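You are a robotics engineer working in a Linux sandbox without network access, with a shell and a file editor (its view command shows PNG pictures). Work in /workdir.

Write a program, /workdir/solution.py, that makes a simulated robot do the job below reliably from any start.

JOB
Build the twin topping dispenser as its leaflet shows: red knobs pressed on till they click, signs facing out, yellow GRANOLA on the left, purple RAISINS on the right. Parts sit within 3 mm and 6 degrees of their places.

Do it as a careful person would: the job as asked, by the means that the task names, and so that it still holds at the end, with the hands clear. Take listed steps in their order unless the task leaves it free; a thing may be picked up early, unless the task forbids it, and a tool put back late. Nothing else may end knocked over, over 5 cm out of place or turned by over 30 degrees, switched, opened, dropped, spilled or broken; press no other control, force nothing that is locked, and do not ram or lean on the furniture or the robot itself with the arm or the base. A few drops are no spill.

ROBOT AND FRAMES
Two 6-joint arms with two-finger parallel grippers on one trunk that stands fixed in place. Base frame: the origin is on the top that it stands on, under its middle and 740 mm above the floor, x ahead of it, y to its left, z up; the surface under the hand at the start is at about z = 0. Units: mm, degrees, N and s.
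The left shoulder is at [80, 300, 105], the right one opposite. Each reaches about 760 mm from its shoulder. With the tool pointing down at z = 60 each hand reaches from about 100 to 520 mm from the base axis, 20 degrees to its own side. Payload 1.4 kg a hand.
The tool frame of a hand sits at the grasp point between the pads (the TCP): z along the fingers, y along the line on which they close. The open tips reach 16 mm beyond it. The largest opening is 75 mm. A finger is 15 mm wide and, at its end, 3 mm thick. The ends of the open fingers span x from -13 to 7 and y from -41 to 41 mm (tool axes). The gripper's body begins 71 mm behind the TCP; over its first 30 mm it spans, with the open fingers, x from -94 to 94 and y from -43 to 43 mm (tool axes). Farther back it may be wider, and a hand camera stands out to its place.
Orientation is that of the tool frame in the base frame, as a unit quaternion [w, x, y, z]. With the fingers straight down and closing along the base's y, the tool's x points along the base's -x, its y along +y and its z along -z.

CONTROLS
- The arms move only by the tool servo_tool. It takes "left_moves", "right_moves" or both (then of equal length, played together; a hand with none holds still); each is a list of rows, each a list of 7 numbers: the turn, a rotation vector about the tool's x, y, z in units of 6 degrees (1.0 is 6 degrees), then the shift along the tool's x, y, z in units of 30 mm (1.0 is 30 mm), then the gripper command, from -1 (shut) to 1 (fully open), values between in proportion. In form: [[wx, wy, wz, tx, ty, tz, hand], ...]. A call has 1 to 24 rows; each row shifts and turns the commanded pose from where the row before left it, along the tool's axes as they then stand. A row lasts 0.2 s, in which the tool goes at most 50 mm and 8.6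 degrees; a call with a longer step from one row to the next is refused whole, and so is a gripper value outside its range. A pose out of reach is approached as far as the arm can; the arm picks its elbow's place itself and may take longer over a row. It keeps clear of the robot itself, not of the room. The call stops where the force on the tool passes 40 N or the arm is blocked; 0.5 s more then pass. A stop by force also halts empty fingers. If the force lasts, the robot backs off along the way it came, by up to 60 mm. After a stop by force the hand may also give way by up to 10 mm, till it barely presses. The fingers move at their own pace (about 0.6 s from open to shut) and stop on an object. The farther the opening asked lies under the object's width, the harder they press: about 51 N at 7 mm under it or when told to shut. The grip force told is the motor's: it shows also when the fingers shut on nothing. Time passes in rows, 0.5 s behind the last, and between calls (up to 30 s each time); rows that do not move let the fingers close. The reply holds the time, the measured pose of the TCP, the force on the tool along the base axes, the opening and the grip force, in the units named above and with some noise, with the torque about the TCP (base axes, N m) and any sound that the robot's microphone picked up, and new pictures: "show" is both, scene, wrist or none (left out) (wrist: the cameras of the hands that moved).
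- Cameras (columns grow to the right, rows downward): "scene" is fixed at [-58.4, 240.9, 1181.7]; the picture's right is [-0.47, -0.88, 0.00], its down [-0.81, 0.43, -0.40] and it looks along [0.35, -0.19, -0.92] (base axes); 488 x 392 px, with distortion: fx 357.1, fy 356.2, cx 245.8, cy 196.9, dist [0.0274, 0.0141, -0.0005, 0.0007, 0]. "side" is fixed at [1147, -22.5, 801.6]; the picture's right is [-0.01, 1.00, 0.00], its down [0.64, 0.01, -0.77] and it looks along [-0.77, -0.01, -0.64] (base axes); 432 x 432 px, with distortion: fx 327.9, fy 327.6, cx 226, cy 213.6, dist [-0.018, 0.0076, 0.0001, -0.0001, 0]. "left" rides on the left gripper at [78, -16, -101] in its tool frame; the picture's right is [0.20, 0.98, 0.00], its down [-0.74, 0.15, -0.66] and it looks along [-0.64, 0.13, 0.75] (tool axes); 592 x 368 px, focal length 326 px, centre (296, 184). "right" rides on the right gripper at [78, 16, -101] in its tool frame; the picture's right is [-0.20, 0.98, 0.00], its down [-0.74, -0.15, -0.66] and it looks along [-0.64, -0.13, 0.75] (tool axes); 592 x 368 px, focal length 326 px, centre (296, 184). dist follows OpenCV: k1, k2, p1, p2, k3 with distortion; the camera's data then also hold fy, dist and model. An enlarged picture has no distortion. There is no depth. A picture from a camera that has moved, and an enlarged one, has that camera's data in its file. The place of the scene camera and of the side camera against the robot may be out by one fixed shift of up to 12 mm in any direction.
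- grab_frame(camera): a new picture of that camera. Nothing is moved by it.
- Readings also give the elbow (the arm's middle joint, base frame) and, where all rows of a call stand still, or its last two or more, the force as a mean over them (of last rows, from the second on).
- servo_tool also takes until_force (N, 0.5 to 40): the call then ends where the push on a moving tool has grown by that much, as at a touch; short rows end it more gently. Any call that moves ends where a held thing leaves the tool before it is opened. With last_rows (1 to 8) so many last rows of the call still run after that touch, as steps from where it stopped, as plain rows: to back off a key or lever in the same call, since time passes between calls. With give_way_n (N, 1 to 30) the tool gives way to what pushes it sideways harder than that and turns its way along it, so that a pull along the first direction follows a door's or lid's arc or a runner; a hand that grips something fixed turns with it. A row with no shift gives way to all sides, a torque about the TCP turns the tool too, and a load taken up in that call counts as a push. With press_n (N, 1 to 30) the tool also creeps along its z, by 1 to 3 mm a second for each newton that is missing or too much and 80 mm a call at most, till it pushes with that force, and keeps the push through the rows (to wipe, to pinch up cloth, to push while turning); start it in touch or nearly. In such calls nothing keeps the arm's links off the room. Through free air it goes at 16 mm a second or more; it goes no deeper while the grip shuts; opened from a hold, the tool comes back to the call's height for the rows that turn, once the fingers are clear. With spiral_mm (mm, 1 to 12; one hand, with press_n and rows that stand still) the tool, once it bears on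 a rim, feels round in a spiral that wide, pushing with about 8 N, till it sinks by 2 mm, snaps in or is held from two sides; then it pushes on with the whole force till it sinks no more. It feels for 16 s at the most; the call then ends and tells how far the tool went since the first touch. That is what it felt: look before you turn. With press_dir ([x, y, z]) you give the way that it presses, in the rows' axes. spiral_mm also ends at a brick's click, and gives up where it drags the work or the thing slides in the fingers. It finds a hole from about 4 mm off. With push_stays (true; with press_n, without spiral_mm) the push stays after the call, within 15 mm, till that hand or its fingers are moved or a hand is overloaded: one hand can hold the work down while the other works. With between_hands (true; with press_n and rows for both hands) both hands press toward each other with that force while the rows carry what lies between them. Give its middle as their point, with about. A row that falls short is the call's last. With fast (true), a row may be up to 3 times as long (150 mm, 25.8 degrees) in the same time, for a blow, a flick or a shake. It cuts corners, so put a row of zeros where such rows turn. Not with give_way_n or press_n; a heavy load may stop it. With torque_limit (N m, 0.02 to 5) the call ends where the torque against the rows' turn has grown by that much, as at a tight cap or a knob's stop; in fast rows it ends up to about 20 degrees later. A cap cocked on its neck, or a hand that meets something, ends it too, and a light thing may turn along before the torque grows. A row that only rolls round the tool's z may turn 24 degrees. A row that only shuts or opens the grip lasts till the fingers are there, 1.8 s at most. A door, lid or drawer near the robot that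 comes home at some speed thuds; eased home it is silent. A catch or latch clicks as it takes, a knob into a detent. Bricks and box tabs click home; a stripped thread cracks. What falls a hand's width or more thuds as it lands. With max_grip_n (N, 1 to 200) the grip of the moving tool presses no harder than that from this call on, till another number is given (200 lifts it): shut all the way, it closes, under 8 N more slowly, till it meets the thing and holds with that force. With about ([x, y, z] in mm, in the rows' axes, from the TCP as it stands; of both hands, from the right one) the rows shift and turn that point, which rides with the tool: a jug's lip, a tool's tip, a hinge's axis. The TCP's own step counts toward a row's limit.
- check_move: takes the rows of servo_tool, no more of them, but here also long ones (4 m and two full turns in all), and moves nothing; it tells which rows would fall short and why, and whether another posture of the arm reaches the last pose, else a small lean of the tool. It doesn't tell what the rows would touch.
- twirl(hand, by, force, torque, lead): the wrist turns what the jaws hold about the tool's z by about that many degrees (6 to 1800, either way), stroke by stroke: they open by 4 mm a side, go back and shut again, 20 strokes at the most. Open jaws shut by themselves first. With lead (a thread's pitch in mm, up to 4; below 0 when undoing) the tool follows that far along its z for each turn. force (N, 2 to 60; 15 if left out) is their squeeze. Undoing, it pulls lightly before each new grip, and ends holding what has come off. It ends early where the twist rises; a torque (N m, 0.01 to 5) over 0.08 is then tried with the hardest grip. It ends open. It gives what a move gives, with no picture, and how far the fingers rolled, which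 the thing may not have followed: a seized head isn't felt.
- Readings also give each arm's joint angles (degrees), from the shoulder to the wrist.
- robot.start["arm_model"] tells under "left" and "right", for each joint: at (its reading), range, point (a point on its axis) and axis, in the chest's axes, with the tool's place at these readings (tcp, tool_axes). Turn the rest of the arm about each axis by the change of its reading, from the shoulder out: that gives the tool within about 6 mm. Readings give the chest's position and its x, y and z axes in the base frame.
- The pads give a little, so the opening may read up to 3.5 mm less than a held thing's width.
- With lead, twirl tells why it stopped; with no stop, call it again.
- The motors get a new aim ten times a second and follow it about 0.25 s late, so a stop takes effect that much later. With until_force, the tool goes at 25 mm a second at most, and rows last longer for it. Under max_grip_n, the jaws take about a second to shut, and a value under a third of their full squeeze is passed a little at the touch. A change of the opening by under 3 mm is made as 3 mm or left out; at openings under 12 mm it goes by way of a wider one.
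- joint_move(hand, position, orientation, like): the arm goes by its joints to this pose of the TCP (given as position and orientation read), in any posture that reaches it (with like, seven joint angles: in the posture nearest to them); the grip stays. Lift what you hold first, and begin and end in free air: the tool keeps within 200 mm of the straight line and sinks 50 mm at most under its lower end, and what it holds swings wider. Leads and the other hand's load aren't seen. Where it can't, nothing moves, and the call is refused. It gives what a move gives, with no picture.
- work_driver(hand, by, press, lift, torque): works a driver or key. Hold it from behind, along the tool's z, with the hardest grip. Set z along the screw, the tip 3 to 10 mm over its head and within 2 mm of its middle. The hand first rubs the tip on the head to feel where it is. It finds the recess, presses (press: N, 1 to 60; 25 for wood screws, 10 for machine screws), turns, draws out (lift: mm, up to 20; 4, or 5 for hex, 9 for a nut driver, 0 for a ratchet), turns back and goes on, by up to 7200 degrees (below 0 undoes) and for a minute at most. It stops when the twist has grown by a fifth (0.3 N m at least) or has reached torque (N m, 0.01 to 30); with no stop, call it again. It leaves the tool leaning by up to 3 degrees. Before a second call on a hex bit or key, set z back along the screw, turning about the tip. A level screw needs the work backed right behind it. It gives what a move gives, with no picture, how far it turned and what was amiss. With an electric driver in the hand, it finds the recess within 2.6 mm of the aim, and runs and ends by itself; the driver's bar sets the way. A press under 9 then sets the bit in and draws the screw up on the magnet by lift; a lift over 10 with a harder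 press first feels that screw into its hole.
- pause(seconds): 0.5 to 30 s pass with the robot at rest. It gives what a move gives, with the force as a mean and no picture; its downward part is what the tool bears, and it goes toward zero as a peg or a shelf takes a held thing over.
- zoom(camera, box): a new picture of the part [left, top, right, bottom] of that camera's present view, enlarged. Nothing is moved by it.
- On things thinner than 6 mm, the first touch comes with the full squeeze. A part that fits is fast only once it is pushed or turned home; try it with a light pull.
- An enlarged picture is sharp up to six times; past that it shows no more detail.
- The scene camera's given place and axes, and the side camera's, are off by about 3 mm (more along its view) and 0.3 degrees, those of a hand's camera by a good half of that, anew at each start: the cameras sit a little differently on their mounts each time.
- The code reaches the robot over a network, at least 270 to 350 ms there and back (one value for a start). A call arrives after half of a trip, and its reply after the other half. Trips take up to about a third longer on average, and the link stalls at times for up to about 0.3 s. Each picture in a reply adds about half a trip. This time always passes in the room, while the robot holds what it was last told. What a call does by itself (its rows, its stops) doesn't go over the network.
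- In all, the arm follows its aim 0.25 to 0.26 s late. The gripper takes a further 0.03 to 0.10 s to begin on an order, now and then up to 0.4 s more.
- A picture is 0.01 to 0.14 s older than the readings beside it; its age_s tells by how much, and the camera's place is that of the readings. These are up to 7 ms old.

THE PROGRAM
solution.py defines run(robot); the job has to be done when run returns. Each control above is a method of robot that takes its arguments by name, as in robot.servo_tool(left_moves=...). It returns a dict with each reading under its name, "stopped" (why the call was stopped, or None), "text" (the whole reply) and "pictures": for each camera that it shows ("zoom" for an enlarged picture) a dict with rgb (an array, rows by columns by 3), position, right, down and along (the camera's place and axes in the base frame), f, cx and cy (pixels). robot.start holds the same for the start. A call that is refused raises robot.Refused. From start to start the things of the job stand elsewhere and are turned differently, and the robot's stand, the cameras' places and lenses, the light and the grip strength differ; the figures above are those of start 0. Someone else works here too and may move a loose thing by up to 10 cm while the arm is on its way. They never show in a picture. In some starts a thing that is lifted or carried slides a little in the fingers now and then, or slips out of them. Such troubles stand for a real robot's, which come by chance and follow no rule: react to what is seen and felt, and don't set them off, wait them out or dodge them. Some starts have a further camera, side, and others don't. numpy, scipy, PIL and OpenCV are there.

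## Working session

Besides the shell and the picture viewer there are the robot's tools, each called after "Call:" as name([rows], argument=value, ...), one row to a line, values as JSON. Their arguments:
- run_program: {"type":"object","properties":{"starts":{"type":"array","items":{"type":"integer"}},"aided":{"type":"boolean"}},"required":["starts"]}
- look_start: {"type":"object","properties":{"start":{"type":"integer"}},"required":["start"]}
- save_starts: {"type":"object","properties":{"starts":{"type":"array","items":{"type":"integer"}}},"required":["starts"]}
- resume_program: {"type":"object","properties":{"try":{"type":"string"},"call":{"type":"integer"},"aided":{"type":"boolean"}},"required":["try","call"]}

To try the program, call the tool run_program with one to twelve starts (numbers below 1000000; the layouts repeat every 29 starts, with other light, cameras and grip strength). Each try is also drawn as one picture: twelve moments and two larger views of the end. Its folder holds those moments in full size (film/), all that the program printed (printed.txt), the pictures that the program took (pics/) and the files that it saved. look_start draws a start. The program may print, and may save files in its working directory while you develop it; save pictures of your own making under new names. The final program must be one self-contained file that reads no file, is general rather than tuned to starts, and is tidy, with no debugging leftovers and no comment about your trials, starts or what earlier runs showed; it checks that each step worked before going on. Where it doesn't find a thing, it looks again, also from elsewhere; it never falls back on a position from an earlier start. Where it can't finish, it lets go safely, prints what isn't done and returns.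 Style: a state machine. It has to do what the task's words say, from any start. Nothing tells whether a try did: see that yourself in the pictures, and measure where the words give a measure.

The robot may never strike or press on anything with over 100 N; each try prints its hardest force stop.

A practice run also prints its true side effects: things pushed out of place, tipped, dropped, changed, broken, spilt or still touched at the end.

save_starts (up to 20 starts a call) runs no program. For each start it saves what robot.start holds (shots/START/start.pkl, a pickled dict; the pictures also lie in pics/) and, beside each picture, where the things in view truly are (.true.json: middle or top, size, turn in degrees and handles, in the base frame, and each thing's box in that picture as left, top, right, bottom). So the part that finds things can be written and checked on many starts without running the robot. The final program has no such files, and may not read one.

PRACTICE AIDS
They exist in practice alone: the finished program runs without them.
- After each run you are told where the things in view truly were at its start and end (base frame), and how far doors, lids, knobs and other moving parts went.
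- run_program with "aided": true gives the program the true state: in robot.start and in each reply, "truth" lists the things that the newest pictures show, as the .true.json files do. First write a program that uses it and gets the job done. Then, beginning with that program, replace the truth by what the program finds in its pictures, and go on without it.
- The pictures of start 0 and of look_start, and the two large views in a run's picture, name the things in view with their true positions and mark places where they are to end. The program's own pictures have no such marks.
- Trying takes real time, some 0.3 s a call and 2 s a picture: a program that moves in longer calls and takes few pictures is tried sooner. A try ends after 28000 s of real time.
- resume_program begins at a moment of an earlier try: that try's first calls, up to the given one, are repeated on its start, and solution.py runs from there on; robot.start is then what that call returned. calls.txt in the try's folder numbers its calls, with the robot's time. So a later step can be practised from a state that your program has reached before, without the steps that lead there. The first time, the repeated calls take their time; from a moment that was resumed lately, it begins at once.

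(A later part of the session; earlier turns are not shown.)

```bash
cd /workdir; cat src/f_rig.py
```

```text
# ---------------------------------------------------------------- talking to the robot

TRAVEL, CREEP = 38.0, 9.0
TRIM_LIMIT = np.array([2, 2.5, 2.5, 6, 5, 5])


class Setback(Exception):
    """A step didn't work out; the text says why."""


def resample(corners, count):
    """Points at even steps of the index along a chain of corners."""
    corners = np.asarray(corners, float)
    return np.column_stack([np.interp(count, np.arange(len(corners)), column) for column in corners.T])


def paced(arm, corners, pace):
    """Joint readings, one for each row, that follow the corners at up to pace mm a row and ease in and out."""
    index = np.linspace(0, len(corners) - 1, 24 * len(corners) - 23)
    q = resample(corners, index)
    T = arm.reading_at(q)
    way = np.linalg.norm(np.diff(T[:, :3, 3], axis=0), axis=1)
    angle = np.degrees(np.linalg.norm(np.diff(T[:, :3, :3], axis=0), axis=(1, 2))) / np.sqrt(2)
    effort = np.max([way, 5.0 * angle, 4.0 * np.abs(np.diff(q, axis=0)).max(1)], axis=0) / pace
    effort = np.cumsum(np.r_[0, effort + 1e-6])
    for count in itertools.count(1):
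        steps = np.minimum(np.minimum(np.arange(count) + 1, count - np.arange(count)) / 2.5, 1)
        if steps.sum() >= effort[-1]:
            return resample(corners, np.interp(np.cumsum(steps) / steps.sum() * effort[-1], effort, index))


def shadowed(eye, points, balls):
    """Which points have one of the balls between them and the eye."""
    rays = points - eye
    ahead = np.clip((balls[:, :3] - eye) @ rays.T / (rays ** 2).sum(1), 0, 1)
    return (np.linalg.norm(eye + ahead[..., None] * rays - balls[:, None, :3], axis=2) < balls[:, 3:]).any(0)


def split_long_steps(starts, poses):
    """Each arm's poses, with more put in where a step is longer than a row may be, and the index of each."""
    index, filled = [], {arm: [] for arm in poses}
    for k in range(len(next(iter(poses.values())))):
        steps = {arm: (p[k - 1] if k else starts[arm], p[k]) for arm, p in poses.items()}
        count = int(max(np.max(np.divide(apart(*step), (48, 8.3))) for step in steps.values())) + 1
        index += [k] * count
        for arm, step in steps.items():
            filled[arm] += [blend(*step, (n + 1) / count) for n in range(count)]
    return filled, index


def rows_through(arm, poses, opening):
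    steps = [twist(inv(a) @ b) for a, b in itertools.pairwise([arm.aim, *poses])]
    return [[*(s[:3] / 6).tolist(), *(s[3:] / 30).tolist(), 2 * float(opening) / WIDEST - 1] for s in steps]


class Rig:
    """Both arms and all cameras."""

    def __init__(self, robot):
        self.robot, self.belief = robot, Belief()
        finger = finger_shape()
        self.arms = {name: Arm(name, self.belief, robot.start, finger) for name in SIDE}
        self.cameras = {name: arm.camera for name, arm in self.arms.items()}
        self.lenses = {name: (p["f"], np.array([p["cx"], p["cy"]]), np.array(p["rgb"].shape[1::-1]))
                       for name, p in robot.start["pictures"].items()}
        self.snaps = 0
        self.fixed = [name for name in self.lenses if name not in SIDE]
        for name in self.fixed:
            self.cameras[name] = Node(camera_pose(robot.start["pictures"][name]))
            self.belief.doubt(self.cameras[name], (0.3, 0.3, 0.3, 8, 8, 9))

    def call(self, control, **arguments):
        try:
            reply = getattr(self.robot, control)(**arguments)
        except self.robot.Refused as refusal:
            raise Setback(f"{control} was refused: {refusal}")
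        self.snaps += bool(re.search(r"heard.*(snap|click)", reply["text"]))
        for name, arm in self.arms.items():
            if name + "_position" in reply:
                arm.read(reply)
        return reply

    def play(self, paths, pushing=False):
        """Send each arm through its joint readings, one a row. Under a push the command lies far from the hand, so it
        is kept when a row falls a little short."""
        count = max(len(path) for path in paths.values())
        paths = {arm: np.asarray(path)[np.minimum(np.arange(count), len(path) - 1)] for arm, path in paths.items()}
        poses, index = split_long_steps({arm: arm.aim for arm in paths}, {arm: arm.commands(q) for arm, q in paths.items()})
        for first in range(0, len(index), 24):
            part = slice(first, first + 24)
            moves = {arm.name + "_moves": rows_through(arm, poses[arm][part], arm.opening) for arm in paths}
            reply = self.call("servo_tool", **moves)
            short = "out of reach" in reply["text"]
            for arm, q in paths.items():
                arm.adrift |= short
                arm.aim, arm.goal = poses[arm][part][-1], q[index[part][-1]]
                arm.trail = [*arm.trail, *q[index[part]]][-60:]
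            if reply["stopped"] or short and not pushing:
                for arm in self.arms.values() if reply["stopped"] else paths:
                    arm.rest()
                    arm.jolted, arm.adrift = arm.jolted or arm in paths, True
                raise Setback(f"the move stopped: {reply['stopped'] or 'out of reach'}")

    def allows(self, arm, postures, opening):
        """Whether the robot would let the arm go through these postures without meeting its own body."""
        way = resample([arm.goal, lifted(arm.goal, VIA_POSTURES[0], 1), lifted(postures[0], VIA_POSTURES[0], 1), postures[0]],
                       np.linspace(0, 3, 25 - len(postures))[1:])
        rows = rows_through(arm, arm.reading_at(np.vstack([way, postures])), opening)
        text = self.call("check_move", **{arm.name + "_moves": rows})["text"]
        short = re.search(r"fall short: row ([\d, ]+).*body", text)
        return not short or max(map(int, short[1].split(","))) <= len(way)

    def move(self, routes, pace=TRAVEL, slack=15.0):
        """Take each arm from where it is through the corners of its route, to within slack mm."""
        self.play({arm: paced(arm, [arm.goal, *route], pace) for arm, route in routes.items()})
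        for arm in routes:
            if arm.lag() > slack + 40 * arm.adrift:
                arm.jolted = arm.adrift = True
                raise Setback(f"the {arm.name} arm is held back")
            if pace == TRAVEL:
                arm.catch_up()

    def line(self, arm, T, pace=CREEP):
        """Take the hand straight to a pose."""
        start = arm.frames(arm.goal)[6]
        way, angle = apart(start, T)
        q = arm.solve(np.array([blend(start, T, s) for s in np.linspace(0, 1, int(way / 10 + angle / 3) + 2)[1:]]))
        if leeway(q).min() < -1:
            raise Setback(f"the {arm.name} arm doesn't reach")
        self.move({arm: q}, pace)

    def settle(self, arm, within, tries=3):
        """Trim the command till the hand is within so many mm of its goal."""
        for _ in range(tries):
            if arm.stray() < within:
                break
            arm.trim = np.clip(arm.trim + 0.55 * (arm.goal - arm.q), -TRIM_LIMIT, TRIM_LIMIT)
            self.play({arm: [arm.goal]})

    def bear(self, push, force, sways=()):
        """Bring a push to a force and sway it, and tell whether the robot lets the command go that far."""
        arm, goals = push.arm, push.goals(force, [np.zeros(3), *sways])
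        path = np.vstack([paced(arm, [arm.goal, goals[0]], CREEP), goals[1:]])
        rows = rows_through(arm, arm.trimmed(path[-24:]), arm.opening)
        if "fall short: row" in self.call("check_move", **{arm.name + "_moves": rows})["text"]:
            return False
        self.play({arm: path}, pushing=True)
        return True

    def relax(self, push):
        """Take a push back, unless the robot has done that itself at a stop."""
        arm = push.arm
        if not arm.jolted:
            with contextlib.suppress(Setback):
                self.play({arm: paced(arm, [arm.goal, push.rest], 2 * CREEP)}, pushing=True)
        arm.trail, arm.jolted = push.trail, False

    def grip(self, arm, opening):
        arm.opening = float(np.clip(opening, 0, WIDEST))
        self.play({arm: [arm.goal]})

    def blockers(self, camera):
        """Balls of the robot that stand in a camera's way; its own fingers are modelled as shapes."""
        return np.vstack([FURNITURE] + [arm.balls(arm.q, arm.gap) for arm in self.arms.values() if arm.name != camera])

    def pixels(self, camera, points):
        f, centre, _ = self.lenses[camera]
        c = apply(inv(self.cameras[camera].pose), points)
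        return centre + f * c[..., :2] / np.maximum(c[..., 2:], 1.0)

    def sees(self, camera, points):
        """The share of the points that lie in a camera's picture and clear of the robot."""
        pixels, eye = self.pixels(camera, points), self.cameras[camera].pose[:3, 3]
        inside = np.all((pixels > 0) & (pixels < self.lenses[camera][2]), axis=1)
        return float((inside & ~shadowed(eye, points, self.blockers(camera))).mean())

    def picture(self, camera, box=None):
        if box is None:
            picture = self.call("grab_frame", camera=camera)["pictures"][camera]
        else:
            picture = self.call("zoom", camera=camera, box=[int(b) for b in box])["pictures"]["zoom"]
        if camera in self.arms:
            self.arms[camera].read_picture(picture)
        return picture

    def view(self, camera, points=None):
        """A view of all that a hand's camera sees, or one enlarged on the points; None if they are out of sight."""
        box = None
        if points is not None:
            size = self.lenses[camera][2]
            pixels = np.clip(self.pixels(camera, points), 0, size)
            if np.ptp(pixels, axis=0).min() < 6:
                return None
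            span = size * np.clip(((np.ptp(pixels, axis=0) + 8) / size).max(), 1 / 6, 0.98)
            corner = np.clip((pixels.min(0) + pixels.max(0) - span) / 2, 0, size - span)
            box = (*corner, *(corner + span))
        return View(self.picture(camera, box), self.cameras[camera], self.blockers(camera))

    def panorama(self, camera, points, detail):
        """One view, with detail pixels to the mm, pieced together from enlargements that cover the points."""
        f, centre, size = self.lenses[camera]
        scale = max(detail * self.cameras[camera].pose[2, 3] / f, 1.1)
        pixels = self.pixels(camera, points)
        pixels = pixels[np.all((pixels > 0) & (pixels < size), axis=1)]
        low, high, span = pixels.min(0), pixels.max(0), size / scale
        counts = np.ceil((high - low) / (0.94 * span)).astype(int)
        rgb = np.zeros((*(scale * (high - low)).astype(int)[::-1], 3), np.uint8)
        filled = np.zeros(rgb.shape[:2], bool)
        for tile in sorted(itertools.product(*map(range, counts)), key=lambda tile: norm(tile - (counts - 1) / 2)):
            middle = low + (np.array(tile) + 0.5) * (high - low) / counts
            if np.all(np.abs(pixels - middle) < span / 2, axis=1).any():
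                corner = np.clip(middle - span / 2, 0, size - span)
                part = self.picture(camera, (*corner, *(corner + span)))
                k = scale * f / part["f"]
                offset = scale * (centre - low) - 0.5 - k * (np.array([part["cx"], part["cy"]]) - 0.5)
                piece = cv2.warpAffine(part["rgb"], np.c_[k * np.eye(2), offset], rgb.shape[1::-1], None, cv2.INTER_LINEAR)
                own = cv2.erode(np.uint8(piece.any(2)), np.ones((5, 5))) > 0
                both = own & filled
                gain = np.median((rgb[both] + 1.0) / (piece[both] + 1.0), axis=0) if both.sum() > 200 else 1.0
                rgb[own], filled = np.clip(piece[own] * gain, 0, 255), filled | own
        rgb[~filled] = np.median(rgb[filled][::9], axis=0)
        cx, cy = scale * (centre - low)
        return View({"rgb": rgb, "f": scale * f, "cx": cx, "cy": cy}, self.cameras[camera], self.blockers(camera))
```

```bash
cd /workdir; sed -n 1,290p src/h_plan.py
```

```text
# ---------------------------------------------------------------- room, routes and holds

ROOMY = 45.0
CLUTTER_HEIGHT = 170.0
STAND_OFF = 28.0
LIFT = np.array(downward((20, 10, 5)), float)
VIA_POSTURES = np.array([(-10, 85, 60), (-15, 68, 55), (-25, 55, 45), (10, 55, 55), (-45, 92, 75)], float)


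def ball_gaps(balls, others):
    """For each ball, the gap to the nearest of the other balls."""
    a, b = balls[..., :3], others[..., :3]
    square = (a ** 2).sum(-1)[..., None] - 2 * a @ np.swapaxes(b, -1, -2) + (b ** 2).sum(-1)[..., None, :]
    return (np.sqrt(np.maximum(square, 0)) - others[..., None, :, 3]).min(-1) - balls[..., 3]


def thing_gaps(balls, things):
    """For each ball, the gap to the nearest of the things, up to ROOMY."""
    rows = balls.reshape(-1, 4)
    gap, size = np.full(len(rows), ROOMY), (rows[:, :3] ** 2).sum(1)
    for thing in things:
        middle = thing.middle
        near = np.flatnonzero(size - 2 * rows[:, :3] @ middle + middle @ middle < (thing.shape.radius + ROOMY + rows[:, 3]) ** 2)
        if len(near):
            distance = thing.shape.distance(apply(inv(thing.pose), rows[near, :3]))
            gap[near] = np.minimum(gap[near], distance - rows[near, 3])
    return gap.reshape(balls.shape[:-1])


def skin_balls(shape):
    return np.c_[shape.skin, np.zeros(len(shape.skin))]


def backward(tools, out=Z):
    """The direction in which an open hand comes away from a hold."""
    return unit(out - tools[..., :3, 2])


def lifted(q, via, share):
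    """Postures with the shoulder, elbow and wrist bent by a share toward those of a via."""
    return q + share * np.isin(range(6), (1, 2, 3)) * (np.r_[0, via, 0, 0] - q)


def spare(width, letting_go=False):
    """The opening with which a hand comes to or leaves a thing of this width."""
    return np.clip(width + (9 if letting_go else 18), NARROWEST, WIDEST)


class Chart:
    """Where the scene camera has seen bare table, and where something unknown of up to CLUTTER_HEIGHT."""

    LOW, CELL, SIZE = np.array([-400.0, -1200.0]), 4.0, (400, 600)
    UNSEEN, BARE, TAKEN = range(3)

    def __init__(self, camera):
        self.camera, self.cells = camera, np.full(self.SIZE, self.UNSEEN, np.uint8)
        self.measure()

    def measure(self):
        taken = np.uint8(self.cells == self.TAKEN)
        bulky = cv2.morphologyEx(taken, cv2.MORPH_OPEN, cv2.getStructuringElement(cv2.MORPH_ELLIPSE, (11, 11)))
        self.distances = {name: self.CELL * cv2.distanceTransform(np.uint8(free), cv2.DIST_L2, 3).clip(0, 999)
                          for name, free in dict(taken=taken == 0, bulky=bulky == 0, doubtful=self.cells == self.BARE).items()}

    def update(self, view, things):
        """What the robot hides in this view stays as it was."""
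        own = np.zeros(view.sight.shape, np.uint8)
        for thing in things:
            outline = view.project(apply(thing.pose, thing.shape.hull))[0]
            cv2.fillConvexPoly(own, cv2.convexHull(outline.round().astype(np.int32)), 1)
        own, robot = cv2.dilate(own, np.ones((13, 13))), cv2.dilate(np.uint8(view.sight < 9999), np.ones((21, 21)))
        known = robot | own
        levels = cv2.GaussianBlur(view.levels(), (0, 0), 1.0)
        slope = np.hypot(cv2.Sobel(levels, -1, 1, 0), cv2.Sobel(levels, -1, 0, 1)).max(2) / 8
        marks, _ = ndimage.label((slope > max(2.2, 7 * view.grain())) & (known == 0))
        busy = cv2.dilate(np.uint8((np.bincount(marks.ravel()) > 25)[marks] & (marks > 0)), np.ones((7, 7)))
        areas, _ = ndimage.label((busy | known) == 0)
        rim = cv2.dilate(own, np.ones((5, 5))) > own
        touching = np.bincount(areas[rim], minlength=areas.max() + 1) > 20
        blobs, _ = ndimage.label(~(touching[areas] & (areas > 0)) & (known == 0))
        hugging = np.bincount(blobs[rim], minlength=blobs.max() + 1)
        free = (np.bincount(blobs.ravel()) < 300 + 14 * hugging)[blobs] | (blobs == 0)
        seen = np.uint8(np.where(robot, self.UNSEEN, np.where(free, self.BARE, self.TAKEN)))
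        grid = np.dstack([np.moveaxis(np.indices(self.SIZE), 0, -1) * self.CELL + self.LOW, np.zeros(self.SIZE)])
        cells = cv2.remap(seen, np.float32(view.project(grid)[0]), None, cv2.INTER_NEAREST, borderValue=self.TAKEN)
        self.cells = np.where(cells == self.UNSEEN, self.cells, cells)
        self.measure()

    def gaps(self, balls, what="taken"):
        """For each ball, how far it is at least from unknown things, from the bulky ones alone, or from all that is
        doubtful, unseen table included."""
        eye = self.camera.pose[:3, 3]
        scale = eye[2] / np.maximum(eye[2] - balls[..., 2], 100)
        shadow = eye[:2] + (balls[..., :2] - eye[:2]) * scale[..., None]
        i, j = np.moveaxis(np.clip((shadow - self.LOW) / self.CELL + 0.5, 0, np.subtract(self.SIZE, 1)).astype(int), -1, 0)
        aside = self.distances[what][i, j] / scale
        if what != "doubtful":
            aside = np.maximum(aside, 130 - np.hypot(balls[..., 0] - 60, np.abs(balls[..., 1]) - 300))
        return np.maximum(aside, balls[..., 2] - CLUTTER_HEIGHT) - balls[..., 3]


class Bench:
    """What stands on the table, and how much room that leaves to the arms."""

    def __init__(self, rig):
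        self.rig, self.kinds, self.things = rig, make_kinds(), []
        self.random = np.random.default_rng(0)
        self.taboo, self.chart, self.lost, self.busy = [], Chart(rig.cameras["scene"]), [], np.zeros((0, 3))

    def all(self, name):
        return [t for t in self.things if t.kind.name == name]

    @property
    def stand(self):
        return self.all("stand")[0]

    def body_gaps(self, arm, balls):
        """For each posture, the gap between the arm and the rest of the robot, leaving out the other arm."""
        hand, links = balls[..., :-LINK_COUNT:2, :], balls[..., -LINK_COUNT:, :]
        return np.min([ball_gaps(hand, KEEP_OUT).min(-1), ball_gaps(hand, links[..., :len(LINK_BALLS[1]), :]).min(-1) + 3,
                       ball_gaps(links, MAST).min(-1) + 10], axis=0)

    def room(self, arm, q):
        """For each posture, the least gap around the arm and its load as things now stand."""
        balls = arm.balls(q, arm.opening if arm.load is None else arm.gap)
        other = self.rig.arms[OTHER[arm.name]]
        if arm.load is not None:
            balls = np.concatenate([carry(arm.frames(q)[..., 6, :, :] @ arm.load.local, skin_balls(arm.load.shape)), balls], -2)
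        return np.minimum(self.own_room(arm, balls), ball_gaps(balls[..., ::2, :], other.balls(other.q, other.gap)[::2]).min(-1) - 15)

    def own_room(self, arm, balls):
        """For each posture, the least gap around an arm's balls if the other arm is left out."""
        gaps = np.minimum(thing_gaps(balls, [t for t in self.things if t is not arm.load]), balls[..., 2] - balls[..., 3])
        return np.minimum(np.minimum(gaps, np.maximum(self.chart.gaps(balls) + 15, 12)).min(-1), self.body_gaps(arm, balls))

    def shortfall(self, arm, corners, ends, margin):
        """By how much a way misses the margin, which may shrink toward the ends to the room that is there."""
        q = np.vstack([corners[0], paced(arm, corners, 20)])
        if leeway(q).min() < min(leeway(q[[0, -1]]).min(), 2) - 0.5:
            return np.inf
        way = np.cumsum(np.r_[0, np.linalg.norm(np.diff(arm.reading_at(q)[:, :3, 3], axis=0), axis=1)])
        need = np.minimum(np.minimum(ends[0] + margin / 200 * way, ends[1] + margin / 200 * (way[-1] - way)) - 2, margin)
        return (need - self.room(arm, q)).max()

    def escape(self, arm, start, swing):
        """Grow a tree of small steps out of a tight spot till the way up, and outward by swing degrees, is free."""
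        nodes, parents, needs, tried = [start], [0], [min(self.room(arm, start[None])[0] - 1.5, 14)], np.zeros(1)
        for _ in range(40):
            q = np.array(nodes)
            above = lifted(q, VIA_POSTURES[2], 1)
            above[:, 0] = np.clip(above[:, 0] + swing * SIDE[arm.name], -140, 140)
            worth = np.linalg.norm(q - above, axis=1) - 2 * np.array(needs) + 6 * tried + self.random.normal(0, 2, len(q))
            chosen = np.argsort(worth)[:8]
            k = chosen[0]
            if self.shortfall(arm, [q[k], above[k]], (needs[k] + 2, ROOMY), 14) <= 0:
                corners = [above[k]]
                while k:
                    corners.append(q[k])
                    k = parents[k]
                return corners[::-1]
            tried[chosen] += 1
            source = np.repeat(chosen, 10)
            step = self.random.normal(0, (1.6, 1.6, 2, 3.5, 3.5, 5), (len(source), 6)) + 2 * unit(above - q)[source]
            rooms = self.room(arm, q[source] + np.multiply.outer((0.5, 1), step))
            good = np.flatnonzero((rooms.min(0) > np.array(needs)[source]) & (leeway(q[source] + step) > 1.5))
            nodes += list(q[source[good]] + step[good])
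            parents += list(source[good])
            needs += [min(max(needs[source[i]], rooms[1, i] - 5), 14) for i in good]
            tried = np.pad(tried, (0, len(good)))
        return []

    def arch(self, arm, start, goal, margin):
        """The corners of the shortest way over the via postures that keeps the margin, or None."""
        ends = self.room(arm, np.array([start, goal]))
        routes = [[start, goal]]
        for via, a, b in itertools.product(VIA_POSTURES, (0, 0.3, 0.6, 1), (0, 0.3, 0.6, 1)):
            routes += [[start, *(lifted(q, via, share) for q, share in ((start, a), (goal, b)) if share), goal]] * bool(a + b)
        routes.sort(key=lambda corners: np.linalg.norm(np.diff(corners, axis=0), axis=1).sum())
        return next((corners[1:] for corners in routes if self.shortfall(arm, corners, ends, margin) <= 0), None)

    def route(self, arm, goal):
        """Corners in joint space that lead the arm to the goal with room to spare."""
        corners = self.arch(arm, arm.goal, goal, 26)
        for swing in (0, 40):
            if not corners:
                up, down = ([q, *self.escape(arm, q, swing)] for q in (arm.goal, goal))
                middle = self.arch(arm, up[-1], down[-1], 11)
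                corners = middle and up[1:] + middle + down[-2::-1]
        if not corners:
            raise Setback(f"the {arm.name} arm finds no free way")
        return corners

    def viewpoints(self, arm, point, near, far):
        """Postures from which the arm's camera has the point in its picture beyond the fingers, and its places."""
        q = self.random.uniform((-120, -60, 30, -20, -75, -110), (120, 75, 160, 88, 75, 110), (12000, 6))
        cameras = arm.frames(q)[:, 6] @ arm.camera.local
        eyes = cameras[:, :3, 3].copy()
        along, distance = unit(point - eyes), np.linalg.norm(point - eyes, axis=1)
        right = unit(cross(cameras[:, :3, 1], along))
        cameras[:, :3, :3] = np.stack([right, cross(along, right), along], -1)
        aims = np.array([turn(X, -15) @ turn(Y, a) for a in (-22, -11, 0, 11, 22)])
        q = arm.solve(cameras @ aims[np.arange(len(q)) % len(aims)] @ inv(arm.camera.local))
        good = (leeway(q) > 6) & (distance > near) & (distance < far) & (along[:, 2] < -0.05) & (eyes[:, 2] > 70)
        return q[good], eyes[good]

    def exposure(self, eye, points, balls, but):
        """How many of the points neither the things nor the balls hide from an eye."""
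        points = points[~shadowed(eye, points, balls)]
        for thing in self.things:
            if thing is not but and len(points) and shadowed(eye, points, np.r_[thing.middle, thing.shape.radius][None]).any():
                points = points[~thing.shape.hides(*(apply(inv(thing.pose), p) for p in (eye, points)))]
        return len(points)

    def vantage(self, arm, points, near, far, liking, postures=None):
        """The cost of the best posture from which the arm's camera sees the points, and that posture. Liking rates
        the lines of sight; the other arm is to be left room for its postures."""
        other, point = self.rig.arms[OTHER[arm.name]], points.mean(0)
        busy = other.balls(np.array([other.goal] if postures is None else postures), other.gap)
        q, eyes = self.viewpoints(arm, point, near, far)
        frame, eye = point + 40 * np.vstack([np.eye(3), -np.eye(3)]), arm.camera.pose[:3, 3]
        covered = any(f.shape.hides(apply(inv(f.pose), eye), apply(inv(f.pose), frame)).any() for f in arm.fingers)
        if postures is not None and self.rig.sees(arm.name, frame) > 0.9 and not covered:
            q, eyes = np.vstack([q, arm.goal]), np.vstack([eyes, eye])
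        way = np.linalg.norm(q - arm.goal, axis=1)
        cost = np.linalg.norm(eyes - point, axis=1) / far - liking(unit(eyes - point)) + np.minimum(way / 40, 0.6) + way / 400 \
            + np.maximum(150 - SIDE[arm.name] * eyes[:, 1], 0) / 200 * (postures is not None)
        index = np.argsort(cost)[:500]
        index = index[ball_gaps(arm.balls(q[index], arm.gap)[:, ::3], busy.reshape(-1, 4)[::3]).min(1, initial=999) > 75][:200]
        index = index[self.room(arm, q[index]) > 30][:60]
        blockers = np.vstack([busy[-1], FURNITURE])
        costs = [cost[k] - 4 * self.exposure(eyes[k], points, blockers, other.load) / len(points) for k in index]
        return (min(costs), q[index[np.argmin(costs)]]) if costs else (np.inf, arm.goal)

    def base_of(self, kind, station):
        return next((base for base in self.all(kind.base) if base.station == station is not None), None)

    def seat(self, kind, station):
        """Where a part belongs, following the part that it sits on."""
        place, base = self.stand.pose @ shift(STATIONS[station], 0, 0), self.base_of(kind, station)
        if base is None:
            return place @ kind.seat
        own = base.kind.twin(base.pose, place @ base.kind.seat) @ inv(base.kind.seat)
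        step = (apply(own, kind.seat[:3, 3]) - apply(place, kind.seat[:3, 3])) * ((0.5, 0.5, 1) if kind.name == "cover" else 1)
        yaw = 0 if base.kind.name == "wheel" else yaw_of(inv(place) @ own)
        at = apply(place, kind.seat[:3, 3]) + step
        seat = place @ turn(Z, yaw) @ kind.seat
        return moved(seat, at - seat[:3, 3])

    @contextlib.contextmanager
    def supposing(self, thing, station):
        """For a while, take a part to be in its seat."""
        local, thing.pose = thing.local, self.seat(thing.kind, station)
        try:
            yield
        finally:
            thing.local = local

    def free_spots(self, thing, count=7):
        """Spots on the table, far apart, with room for the thing and a hand."""
        grid = np.array([(x, y, 25, 0) for x in range(100, 561, 20) for y in range(-640, 641, 20)], float)
        others = [t for t in self.things if t is not thing]
        size = 0.8 * thing.shape.radius + norm(thing.shape.middle[:2])
        gap = np.min([thing_gaps(grid + (0, 0, 0, size), others), ball_gaps(grid, FURNITURE) - size - 25,
                      self.chart.gaps(grid, "doubtful") - size - 10], axis=0)
        spots = []
        worth = np.where(gap > min(12, gap.max() - 1), gap, -999)
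        worth -= np.maximum(200 - np.linalg.norm(grid[:, None, :2] - self.busy[:, :2], axis=2).min(1, initial=999), 0)
        while len(spots) < count and worth.max() > -500:
            middle = 1 if len(spots) < 4 else 0.1
            spots.append(grid[np.argmax(worth - middle * 0.25 * np.abs(grid[:, 1]) - 0.1 * np.abs(grid[:, 0] - 300)), :2])
            worth[np.linalg.norm(grid[:, :2] - spots[-1], axis=1) < 90] = -999
        return spots


class Site:
    """A place where a thing may be taken or left. For each arm and hold it tells the cost, and the twin pose of the
    thing and the way that suit best."""

    def __init__(self, bench, thing, holds, pose=None, station=None, ways=None):
        kind = thing.kind
        self.bench, self.thing, self.station = bench, thing, station
        self.others = [t for t in bench.things if t is not thing]
        self.pose = pose if station is None else bench.seat(kind, station)
        self.own_ways = ways is None and station is not None
        self.ways = ways = kind.ways if self.own_ways else LIFT if ways is None else ways
        if station is not None:
            ways = ways @ bench.stand.pose[:3, :3].T
        self.out = unit(ways[0, -3] - ways[0, -2])
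```

```bash
cd /workdir; cat src/i_sight.py
```

```text
# ---------------------------------------------------------------- finding things and keeping track of them

TABLE_LOW, TABLE_HIGH = np.array([-60.0, -840.0]), np.array([760.0, 840.0])
ON_TABLE = (0.05, 0.05, 2.5, 2.0, 2.0, 0.05)
SHIFTED = (0.05, 0.05, 7, 7, 7, 0.05)
IN_HAND = (1.2, 2.0, 1.2, 1.0, 0.5, 1.0)
SLID = (1.5, 14, 1.5, 4, 0.5, 5)
SEATED = (0.7, 0.7, 1.5, 1.0, 1.0, 1.0)
ASKEW = (4, 4, 4, 2, 2, 6)
PINNED = (0.05, 0.05, 0.05, 0.3, 0.3, 0.3)
FOUND, PRESENT, BEARING, PROOF = 0.72, 0.17, 0.23, 0.4
CONVINCING = {"stand": 0.26, "pan": 0.26, "rack": 0.3, "hopper": 0.2, "leaflet": 0.2}


class Lost(Setback):
    def __init__(self, thing):
        super().__init__(f"the {thing.kind.name} isn't where it was")
        self.thing = thing


def table_points(step):
    """Points of the table that an arm can reach."""
    points = np.mgrid[TABLE_LOW[0]:TABLE_HIGH[0]:step, TABLE_LOW[1]:TABLE_HIGH[1]:step, 0:1].reshape(3, -1).T
    return points[np.hypot(points[:, 0] - 60, np.abs(points[:, 1]) - 300) < 730]


class Search:
    """Slides a shape's edges and colour over the table as one view shows it, block by block and level by level."""

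    LEVEL, BLOCK, RIM = 15.0, 420.0, 270.0

    def __init__(self, view, cell):
        self.view, self.cell, self.layers, self.maps = view, cell, {}, {}
        self.low = TABLE_LOW - self.RIM
        self.grid = np.moveaxis(np.mgrid[tuple(slice(a, b, cell) for a, b in zip(self.low, TABLE_HIGH + 2 * self.RIM))], 0, -1)

    def layer(self, level, channel):
        """Edges of one direction, or one tint, as they would lie at the height of a level."""
        if level not in self.maps:
            pixels, depth = self.view.project(np.dstack([self.grid, np.full(self.grid.shape[:2], level * self.LEVEL)]))
            pixels = np.where(depth[..., None] > 20, pixels, -9).clip(-9, 9999).round().astype(np.int16)
            blocked = cv2.remap(self.view.sight, pixels, None, cv2.INTER_NEAREST) < depth
            self.maps[level] = np.where(blocked[..., None], np.int16(-9), pixels)
        if (level, channel) not in self.layers:
            if isinstance(channel, str):
                colours = cv2.remap(cv2.blur(self.view.rgb, (3, 3)), self.maps[level], None, cv2.INTER_NEAREST)
                layer = 100 * self.view.likeness(colours, channel) * (self.maps[level][..., 0] >= 0)
            else:
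                image = self.view.edge_maps(3 if self.cell < 4 else 5)[channel]
                layer = cv2.remap(image.view(np.uint8), self.maps[level], None, cv2.INTER_NEAREST).view(np.int8)
            self.layers[level, channel] = layer.astype(np.int8)
        return self.layers[level, channel]

    def tally(self, points, channels, count):
        """The mean over the points of their layers, for each shift of them within a block."""
        eye = self.view.camera.pose[:3, 3]
        levels = np.round(points[:, 2] / self.LEVEL).astype(int)
        slid = eye + (points - eye) * ((eye[2] - levels * self.LEVEL) / (eye[2] - points[:, 2]))[:, None]
        cells = np.round((slid[:, :2] - self.low) / self.cell).astype(int) - count // 2
        total = np.zeros((count, count), np.int16)
        for (i, j), level, channel in zip(cells.clip(0, np.array(self.grid.shape[:2]) - count).tolist(), levels.tolist(), channels):
            total += self.layer(level, channel)[i:i + count, j:j + count]
        return total / np.float32(100 * len(points))

    def candidates(self, kind, rests):
        """Likely poses, the best first. The leaflet is taken to face the robot."""
        shape, view, found, large = kind.shape, self.view, [], kind.name == "leaflet"
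        size = min(self.BLOCK, 0.4 * view.camera.pose[2, 3])
        count = int(size / self.cell) + 2
        middles = np.unique((table_points(40)[view.shows(table_points(40)), :2] - TABLE_LOW) // size, axis=0)
        for (x, y), rest in itertools.product(TABLE_LOW + (middles + 0.5) * size, rests):
            period = kind.period(rest)
            yaws = np.linspace(0, period, int(np.radians(period) * shape.radius / (2.0 * self.cell)) + 1, endpoint=False)
            best, best_yaw = np.full((count, count), -1, np.float32), np.zeros((count, count))
            for yaw in yaws if period > 20 else [0]:
                node = Node(flat(x, y, yaw) @ rest, shape=shape)
                if large and node.pose[0, 1] < 0.5:
                    continue
                index = facing_edges(view, node, shape.radius * view.f / (9 * norm(view.camera.pose[:3, 3] - (x, y, 0))))
                eye = apply(inv(node.pose), view.camera.pose[:3, 3])
                index = index[~shape.hides(eye, shape.points[index] + 0.3 * shape.out[index])]
                if len(index) < 8:
                    continue
                points, _, normal, _ = edge_geometry(view, node, index[np.argsort(shape.rank[index])[:90]])
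                inside, around = (self.tally(p, [shape.tint] * len(p), count)
                                  for p in (apply(node.pose, shape.inner[:40 if large else 14]), view.surroundings(node)))
                variety = min(0.4 + 4 * np.linalg.eigvalsh(normal.T @ normal / len(normal))[0], 1)
                score = variety * self.tally(points, direction_bins(normal).tolist(), count) + 0.35 * (inside - around)
                best_yaw[score > best] = yaw
                best = np.maximum(best, score)
            peaks = (best == ndimage.maximum_filter(best, int(shape.radius / self.cell / 2) + 3)) & (best > 0.15)
            found += [(best[i, j], flat(x + (i - count // 2) * self.cell, y + (j - count // 2) * self.cell, best_yaw[i, j]) @ rest)
                      for i, j in np.argwhere(peaks)]
        return sorted(found, key=lambda pair: -pair[0])


class Sight:
    """Fits the things on the bench to what the cameras show."""

    def __init__(self, bench):
        self.bench, self.rig, self.belief = bench, bench.rig, bench.rig.belief
        self.views, self.overview, self.phantoms = [], None, []

    def hiders(self, but=None):
        return [t for t in self.bench.things if t is not but] + [f for arm in self.rig.arms.values() for f in arm.fingers]

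    def middles(self):
        return np.array([t.middle for t in self.bench.things])

    def missing(self):
        return [name for name, count in STOCK.items() if len(self.bench.all(name)) < count]

    def trial(self, views, kind, pose, spread, about, but=None):
        """Fit a thing of that kind near a pose, with the cameras as they are."""
        belief, node = Belief(), Node(pose, shape=kind.shape)
        belief.doubt(node, spread, about=about)
        fit = Fit(belief, views, [node], self.hiders(but))
        fit.align(views[0], [node])
        return node, fit.refine()

    def find(self, view):
        """Add what the view shows of the missing things. Those that were there before may have fallen over."""
        searches = {}
        for name in self.missing():
            kind = self.bench.kinds[name]
            if name == "rack":
                signs = [t for t in self.bench.things if t.kind.name in SIGNS and t.parent is None]
                poses = [(0.5, sign.pose @ shift(0, y, -4)) for sign in signs for y in (-26, 26)]
            else:
                cell = 6.0 if kind.shape.radius > 120 else 3.0
                fallen = kind.rests[1:] * any(t.kind is kind and t.handled for t in self.bench.lost)
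                poses = searches.setdefault(cell, Search(view, cell)).candidates(kind, [kind.delivered, *fallen])
            rated = [self.rate(view, kind, *pair) for pair in [p for p in poses[:80] if self.plausible(view, kind, p[1])][:8]]
            for worth, pose in sorted(rated, key=lambda pair: -pair[0]):
                if worth * self.disfavour(pose) > FOUND * kind.clarity ** 0.5 and name in self.missing() and self.plausible(view, kind, pose):
                    self.add(kind, pose)

    def disfavour(self, pose):
        """Less is expected of a spot for each find there that came to nothing."""
        return 0.8 ** sum(norm(pose[:2, 3] - spot) < 30 for spot in self.phantoms)

    def convinces(self, thing):
        least = CONVINCING.get(thing.kind.name, 0.42) * self.disfavour(thing.pose)
        return self.rate(self.views[0], thing.kind, 0, thing.pose, thing)[0] > least

    def reconsider(self, view, thing):
        """A thing that fell may lie on another side than it seemed from afar."""
        kind = thing.kind
        near = [pose for _, pose in Search(view, 3.0).candidates(kind, kind.rests) if norm(apply(pose, kind.shape.middle) - thing.middle) < 35]
        rated = [self.rate(view, kind, 0, pose, thing) for pose in (thing.pose, *near[:10])]
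        thing.lie_at(max(rated, key=lambda pair: pair[0])[1])
        thing.fell = False
        self.unsettle(thing)

    def add(self, kind, pose):
        """Put a thing on the bench; a lost one of its kind comes back with all that rides on it."""
        lost = [t for t in self.bench.lost if t.kind is kind]
        thing = max(lost, key=lambda t: t.handled) if lost else Thing(kind, pose)
        if lost:
            self.bench.lost.remove(thing)
            thing.fell = thing.handled
            if kind.name == "stand":
                pose = min((pose @ look for look in kind.looks), key=lambda T: apart(T, thing.pose)[1])
            if kind.name in SIGNS and pose[2, 2] < 0.9:
                pose = min(pose, pose @ hinged(kind.shape.middle, Y, 180), key=lambda T: apart(T, thing.pose)[0])
        thing.lie_at(pose)
        thing.proven = False
        self.bench.things.append(thing)
        self.unsettle(thing)

    def forget(self, thing):
        if thing in self.bench.things:
            self.bench.things.remove(thing)
            self.bench.lost.append(thing)
            self.phantoms += [thing.pose[:2, 3]] * (not thing.proven)
        thing.station = None

    def rate(self, view, kind, score, pose, but=None):
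        """How well a thing of that kind can be made to fit near a pose, in edges and colour, and the pose that does."""
        rated, spread = [], max(3, kind.shape.radius / 25)
        for look in kind.looks:
            node, fit = self.trial([view], kind, pose @ look, (0.05, 0.05, 3, spread, spread, 0.05), shift(pose[:3, 3]), but)
            support = fit.support[node] * min(fit.seen[node] / max(20, 0.4 * kind.shape.radius), 1)
            tint = ramp(view.tint_of(node, self.hiders(but)), 0.1, 0.6 if kind.shape.tint in (*HUES, "paper") else 0.3)
            rated.append(((score + support) * (0.3 + 0.7 * tint), node.pose))
        return max(rated, key=lambda pair: pair[0])

    def plausible(self, view, kind, pose):
        """A part is within reach and has table around it, and nothing lies within another thing."""
        if kind.holds and np.hypot(pose[0, 3] - 60, abs(pose[1, 3]) - 300) > 700:
            return False
        if kind.holds and view.share(view.surroundings(Node(pose, shape=kind.shape)), "grey", []) < 0.35:
            return False
        balls, middle = carry(pose, skin_balls(kind.shape)), apply(pose, kind.shape.middle)
        others = [t for t in self.bench.things if not {kind.name, t.kind.name} <= {"rack", *SIGNS} and t.parent not in self.bench.lost]
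        inside = [np.all(np.abs(apply(inv(t.pose), middle) - t.shape.middle) < (t.shape.upper - t.shape.lower) / 2)
                  for t in others if t.kind.name not in ("stand", "pan")]
        return not any(inside) and thing_gaps(balls, others).min() > -0.5 and ball_gaps(balls, self.rig.blockers(None)).min() > -25

    def fit(self, views):
        fit = Fit(self.belief, views, self.bench.things, self.hiders())
        for view in views:
            fit.align(view, self.bench.things)
        return fit.refine((10, 5, 3))

    def audit(self, views, thing):
        """Add the views' evidence for each way round that a loose thing might be to what earlier ones gave,
        and turn it if another way leads."""
        looks = thing.looks
        if len(looks) == 1 or thing.station is not None or any(t.parent is thing for t in self.bench.things):
            return
        spread = PINNED if thing.kind.holds else ON_TABLE
        trials = [self.trial(views, thing.kind, thing.pose @ look, spread, shift(thing.middle), thing) for look in looks]
        votes = thing.votes + np.array([fit.evidence(node) for node, fit in trials])
        best = votes.argmax() if votes.max() > votes[0] + 6 else 0
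        thing.votes, thing.looks = np.roll(votes, -best), list(inv(looks[best]) @ np.roll(looks, -best, 0))
        if best:
            thing.pose, thing.tumbled = trials[best][0].pose, thing.tumbled or looks[best][2, 2] < 0
            self.unsettle(thing)

    def lettering(self, camera, sign):
        """Which face of a sign a camera has before it (-1 front, 1 back), and how many times streakier than its plain
        top its middle is. That is None if the face doesn't show well."""
        line = unit(apply(inv(sign.pose), self.rig.cameras[camera].pose[:3, 3]) - sign.shape.middle)
        face = np.sign(line[1])
        points = apply(sign.pose, np.array([(x, 2.2 * face, z) for z in range(14, 32) for x in np.arange(-18, 18, 0.25)]))
        view = self.rig.view(camera, apply(sign.pose, 1.5 * sign.shape.hull - 0.5 * sign.shape.middle))
        if view is None or abs(line[1]) < 0.4 or len(unhidden(view, points[::6], self.hiders(sign))) < 0.9 * len(points[::6]):
            return face, None
        pixels = np.float32(view.project(points)[0]).reshape(18, -1, 2)
        rows = cv2.remap(view.levels(), pixels, None, cv2.INTER_LINEAR, borderMode=cv2.BORDER_REPLICATE).mean(2)
        streaks = (ndimage.gaussian_filter1d(rows, 1.5) - ndimage.gaussian_filter1d(rows, 7)).std(1)
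        return face, np.sort(streaks[:8])[-3] / (np.median(streaks[11:]) + 0.5)

    def doubts(self, thing):
        """The frame in which a thing may have moved, by how much it usually has, and by how much at worst."""
        if thing.parent is None:
            return shift(thing.pose[:3, 3]), ON_TABLE, SHIFTED
        if thing.carried:
            return thing.parent.pose @ shift(PAD), IN_HAND, SLID
        return shift(thing.middle), SEATED, ASKEW

    def unsettle(self, thing):
        about, usual, _ = self.doubts(thing)
        self.belief.doubt(thing, usual, about=about)

    def follow_stand(self, fit):
        """A push may have slid the stand. Gives the fit, or a new one with the stand where it is found nearby."""
        for stand in self.bench.all("stand"):
            if fit.seen[stand] > 60 and fit.support[stand] < 0.33:
                fit.undo()
                trials = [self.trial(fit.views[k:] + fit.views[:k], stand.kind, stand.pose, SHIFTED, shift(stand.pose[:3, 3]), stand)
                          for k in range(len(fit.views))]
                node, trial = max(trials, key=lambda pair: pair[1].support[pair[0]])
                if trial.support[node] > fit.support[stand] + 0.12:
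                    stand.pose = node.pose
                    self.unsettle(stand)
                return self.fit(fit.views)
        return fit

    def study(self, views, suspect=None):
        """Fit all things to the views. Gives the fit and, if the suspect rather seems to have been shifted, the
        change that this takes."""
        fit, change = self.follow_stand(self.fit(views)), None
        if suspect is not None:
            about, _, worst = self.doubts(suspect)
            floor = -np.inf if suspect.station is None else self.bench.seat(suspect.kind, suspect.station)[2, 3] - 2
            best = 1.1 * fit.evidence(suspect) + 1.5
            for misfit in suspect.kind.misfits[:None if isinstance(suspect.parent, Thing) else 1]:
                node, trial = self.trial(views, suspect.kind, suspect.pose @ misfit, worst, about, suspect)
                if trial.evidence(node) > best and node.pose[2, 3] > floor:
                    way, angle = apart(node.pose, suspect.pose)
                    best, change = trial.evidence(node), inv(suspect.pose) @ node.pose if way > 1.5 or angle > 2 else None
        return fit, change

    def look(self, thing, arm, afar=False):
        """Look at a thing with an arm's camera and, if wanted or needed, with the others that see it."""
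        for each in self.bench.things:
            about, usual, _ = self.doubts(each)
            self.belief.doubt(each, np.multiply(usual, 0.2 if usual is IN_HAND else 0.04), 1.0, about)
        views = self.views = [self.rig.view(arm.name)]
        if not afar:
            fit, change = self.study(views, thing)
            if change is None and fit.evidence(thing) > 7:
                return self.conclude(fit, thing)
            fit.undo()
        points = apply(thing.pose, thing.shape.skin)
        frame = np.vstack([points, thing.middle + 48 * np.vstack([np.eye(3), -np.eye(3)])])
        shares = {c: self.rig.sees(c, points) for c in self.rig.cameras if c != arm.name}
        views += filter(None, [self.rig.view(c, frame) for c in sorted(shares, key=lambda c: -shares[c])[:2] if shares[c] > 0.3])
        fit, change = self.study(views, thing)
        if change is not None:
            fit.undo()
            thing.local = thing.local @ change
            self.unsettle(thing)
            fit = self.fit(views)
        if thing.carried and len(views) > 1 and self.cross_check(views[1:], thing):
            fit = self.fit(views)
        return self.conclude(fit, thing)

    def cross_check(self, views, load):
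        """One edge of a thin part is easily taken for the next, and its own hand's camera hardly tells how far off
        the work is. Shift the hand if the views from the side ask for that, and tell whether they did."""
        (here, tied), (there, free) = (self.trial(views, load.kind, load.pose, spread, shift(load.middle), load)
                                       for spread in (PINNED, np.multiply(PINNED, 10)))
        if free.evidence(there) < 1.15 * tied.evidence(here) + 3:
            return False
        hand = load.parent
        hand.pose = moved(hand.pose, apply(there.pose, load.shape.middle) - load.middle)
        self.belief.doubt(hand, WOBBLE, 1.0)
        self.unsettle(load)
        return True

    def conclude(self, fit, thing):
        """The thing and the stand have to be there. Other things that don't show where they should are to be proven anew."""
        for each, least in ((thing, 15), *((stand, 60) for stand in self.bench.all("stand"))):
            if fit.seen[each] > least and fit.support[each] < PRESENT * each.kind.clarity:
                fit.undo()
                raise Lost(each)
        for each in fit.things:
            bears = each.station is not None and each.kind.name in BASES
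            floor = BEARING if bears else PRESENT * (each.parent is None and each.kind.clarity == 1)
            each.proven &= each is thing or fit.seen[each] < 60 + 140 * bears or fit.support[each] >= floor
        self.accept(fit)
        self.audit(fit.views, thing)
        return fit

    def accept(self, fit):
        """Take a fit to close views for good. It proves the things that it shows clearly."""
        fit.accept()
        for thing in fit.things:
            thing.proven |= fit.seen[thing] > 25 and fit.support[thing] > PROOF * thing.kind.clarity and not thing.fell

    def chart(self):
        self.bench.chart.update(self.overview, self.bench.things)
```

```bash
cd /workdir; cat tools/fn.sh; grep -n "PRINT\|HEARD\|STOP" runs/037_start60/log.txt | grep -v "PRINT [a-z]* [01]: \[" | head -20; cat src/e_arm.py | sed -n 90,229p
```

```text
L () 
{ 
    grep -v "END" runs/$1/log.txt | awk -v a=$2 -v b=$3 '$1>=a && $1<=b' | grep -v "${4:-  mv }" | cut -c1-${5:-150} | sed 's/  */ /g'
}
218: 333.5 c190 PRINT confirm: the cover isn't where it was
386: 544.4 c346 PRINT grasp: the move stopped: out of reach
616: 848.8 c567 PRINT withdraw: the knob doesn't go in
631: 899.0 c591 PRINT carry: the right arm is held back
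646: 946.0 c614 PRINT carry: the right arm is held back
655: 976.8 c630 PRINT lay_aside: the right arm is held back
663:1001.2 c645 PRINT lay_aside: the right arm is held back
671:1025.3 c660 PRINT lay_aside: the right arm is held back
679:1051.4 c675 PRINT lay_aside: the right arm is held back
687:1078.0 c690 PRINT lay_aside: the right arm is held back
695:1099.8 c704 PRINT lay_aside: the right arm is held back
703:1120.5 c717 PRINT lay_aside: the right arm is held back
711:1138.2 c730 PRINT lay_aside: the right arm is held back
719:1157.3 c743 PRINT lay_aside: the right arm is held back
727:1176.8 c756 PRINT lay_aside: the right arm is held back
735:1196.0 c769 PRINT lay_aside: the right arm is held back
743:1215.3 c782 PRINT lay_aside: the right arm is held back
751:1234.3 c795 PRINT lay_aside: the right arm is held back
759:1253.6 c808 PRINT lay_aside: the right arm is held back
761:1253.6 c808 PRINT not done: knob, knob and the steps that follow
COLUMNS = np.vstack([row_of_balls((60, y, 40), (60, y, 90), 52, 2) for y in (300, -300)])
FURNITURE = np.vstack([MAST, PLATES, COLUMNS])
KEEP_OUT = np.vstack([MAST, PLATES + (0, 0, 0, 4), COLUMNS + (0, 0, 0, 14)])


class Arm:
    """One arm: what it reads, what it was last told, and where its hand truly is."""

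    def __init__(self, name, belief, start, finger):
        self.name, self.belief = name, belief
        self.shoulder = shift(60, 300 * SIDE[name], 105)
        self.base = parent = Node(self.shoulder)
        belief.doubt(self.base, BASE_DOUBT)
        self.links, self.joints = [], []
        for axis, spread in zip(JOINT_AXES, JOINT_DOUBT):
            self.links.append(Node(np.eye(4), parent))
            parent = Node(np.eye(4), self.links[-1], basis=np.eye(6)[:, [axis]])
            self.joints.append(parent)
            belief.doubt(parent, [spread])
        self.hand = Node(TOOL, parent)
        belief.doubt(self.hand, WOBBLE)
        reading = quaternion_pose(start[name + "_position"], start[name + "_orientation"])
        camera = camera_pose(start["pictures"][name])
        self.picture_bias = camera[:3, 3] - apply(reading, (78, -16 * SIDE[name], -101))
        self.mount = inv(reading) @ moved(camera, -self.picture_bias)
        self.camera = Node(self.mount, self.hand)
        belief.doubt(self.camera, MOUNT_DOUBT)
        self.fingers = [Node(mirror(1, side), self.hand, finger) for side in (1, -1)]
        self.body = body_balls(self.mount[:3, 3])
        self.q, self.load, self.opening, self.trail = np.zeros(6), None, WIDEST, []
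        self.jolted = self.adrift = False
        self.read(start)
        self.rest()

    def rest(self):
        """Take it that the robot's command for this arm is where the arm is."""
        self.aim, self.goal, self.trim, self.heading = self.reading, self.q, np.zeros(6), np.zeros(6)

    def catch_up(self):
        """The robot's own command may come away from the aim, most of all at a stop. In free air the reading tells how."""
        due, (spin, slide) = self.reading_at(self.goal + self.trim), (1, 1) if self.adrift else (0.2, 0.35)
        error = twist(inv(due) @ self.reading)
        self.aim, self.adrift = self.aim @ untwist(error * np.repeat((spin, slide), 3)), False

    def commands(self, path):
        """Poses that lead the hand through joint readings: friction makes each joint trail in the way it last went."""
        leads, self.trim = [], self.trim * np.exp(-norm(path[-1] - self.goal) / 150)
        for step in np.diff([self.q, *path], axis=0):
            self.heading = np.clip(self.heading + step / (0.25 * FRICTION), -1, 1)
            leads.append(FRICTION * self.heading)
        return self.trimmed(path + leads)

    def trimmed(self, q):
        """The poses to ask for, so that the soft joints come to these readings under the load."""
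        if self.load is not None:
            middles = (self.frames(q)[:, 6] @ self.load.local @ shift(self.load.shape.middle))[:, :3, 3]
            q = q + self.load.kind.weight * self.bend(q, middles)[..., 2]
        return self.reading_at(np.clip(q + self.trim, LOW - 0.5, HIGH + 0.5))

    def read(self, reply):
        self.gap, self.force = reply[self.name + "_finger_gap"], np.array(reply[self.name + "_wrist_force"])
        self.stand_at(quaternion_pose(reply[self.name + "_position"], reply[self.name + "_orientation"]))
        for finger, side in zip(self.fingers, (1, -1)):
            finger.local = shift(0, side * self.gap / 2, 0) @ mirror(1, side)

    def read_picture(self, picture):
        self.stand_at(moved(camera_pose(picture), -self.picture_bias) @ inv(self.mount))

    def stand_at(self, reading):
        """Take a new reading of the tool; what the joints' offsets don't explain fades with the way gone."""
        q = inverse(inv(self.shoulder) @ reading)
        q = self.q if np.isnan(q).any() else q
        keep = np.exp(-0.005 - norm(q - self.q) / 40)
        self.q, self.reading = q, reading
        self.hand.local = blend(TOOL, self.hand.local, keep)
        self.belief.doubt(self.hand, WOBBLE * np.sqrt(1 - keep ** 2), keep)
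        for link, step in zip(self.links, link_steps(q)):
            link.local = step

    def lag(self):
        """How many mm the hand still lacks to its goal."""
        return apart(self.reading_at(self.goal), self.reading)[0]

    def stray(self):
        """How far the load, or else the fingers, are from where the goal has them."""
        points = FINGER_BALLS[:15, :3] if self.load is None else apply(self.load.local, self.load.shape.skin)
        return float(np.linalg.norm(apply(self.reading_at(self.goal), points) - apply(self.reading, points), axis=1).mean())

    def offsets(self):
        return np.array([rotvec(joint.local)[axis] for joint, axis in zip(self.joints, JOINT_AXES)])

    def solve(self, T):
        """The joint readings at which the hand truly has these poses."""
        return inverse(inv(self.base.pose) @ T @ inv(self.hand.local) @ TOOL) - self.offsets()

    def frames(self, q):
        return frames(self.base.pose, q + self.offsets(), self.hand.local)

    def reading_at(self, q):
        return frames(self.shoulder, q)[..., 6, :, :]

    def bend(self, q, point):
        """By how many degrees each joint's command has to lead for each newton that is pushed through a point."""
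        F = self.frames(q)
        axes = np.stack([F[..., k, :3, axis] for k, axis in enumerate(JOINT_AXES)], -2)
        return np.degrees(cross(axes, point[..., None, :] - F[..., :6, :3, 3])) / STIFFNESS[:, None]

    def hand_balls(self, gap):
        """Balls (x, y, z, r) of the hand in its own frame, for openings of any leading shape."""
        finger = FINGER_BALLS + np.multiply.outer(np.asarray(gap) / 2, (0, 1, 0, 0))[..., None, :]
        body = np.broadcast_to(self.body, finger.shape[:-2] + self.body.shape)
        return np.concatenate([finger, finger * (1, -1, 1, 1), body], -2)

    def balls(self, q, gap):
        """Balls of the hand and then of the links, in the base frame."""
        F = self.frames(q)
        parts = [(6, self.hand_balls(gap)), *LINK_BALLS.items()]
        return np.concatenate([carry(F[..., k, :, :], balls) for k, balls in parts], -2)


class Push:
    """An arm that bears on a point. Each soft joint is led by just what the force takes, so the hand keeps its attitude."""

    def __init__(self, arm, point):
        self.arm, self.point, self.rest, self.start, self.bend = arm, point, arm.goal, arm.q, arm.bend(arm.goal, point)
        self.lead, self.trail = np.nan_to_num(inverse(inv(arm.shoulder) @ arm.aim) - arm.goal), arm.trail

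    def goals(self, force, sways):
        """The joint readings to aim at, making up for what the arm and the work have yielded, with the line of the
        force shifted by each of the sways."""
        lost = np.linalg.lstsq(self.bend, self.arm.q - self.start, rcond=None)[0]
        lost *= min(0.6 * norm(force) / (norm(lost) + 1e-9), 1)
        leads = [self.arm.bend(self.rest, self.point + sway) @ (force + lost) for sway in sways]
        return np.clip(self.rest + leads, LOW + 1 - self.lead, HIGH - 1 - self.lead)


def carry(T, balls):
    centres = balls[..., :3] @ np.swapaxes(T[..., :3, :3], -1, -2) + T[..., None, :3, 3]
    return np.concatenate([centres, np.broadcast_to(balls[..., 3:], centres.shape[:-1] + (1,))], -1)
```

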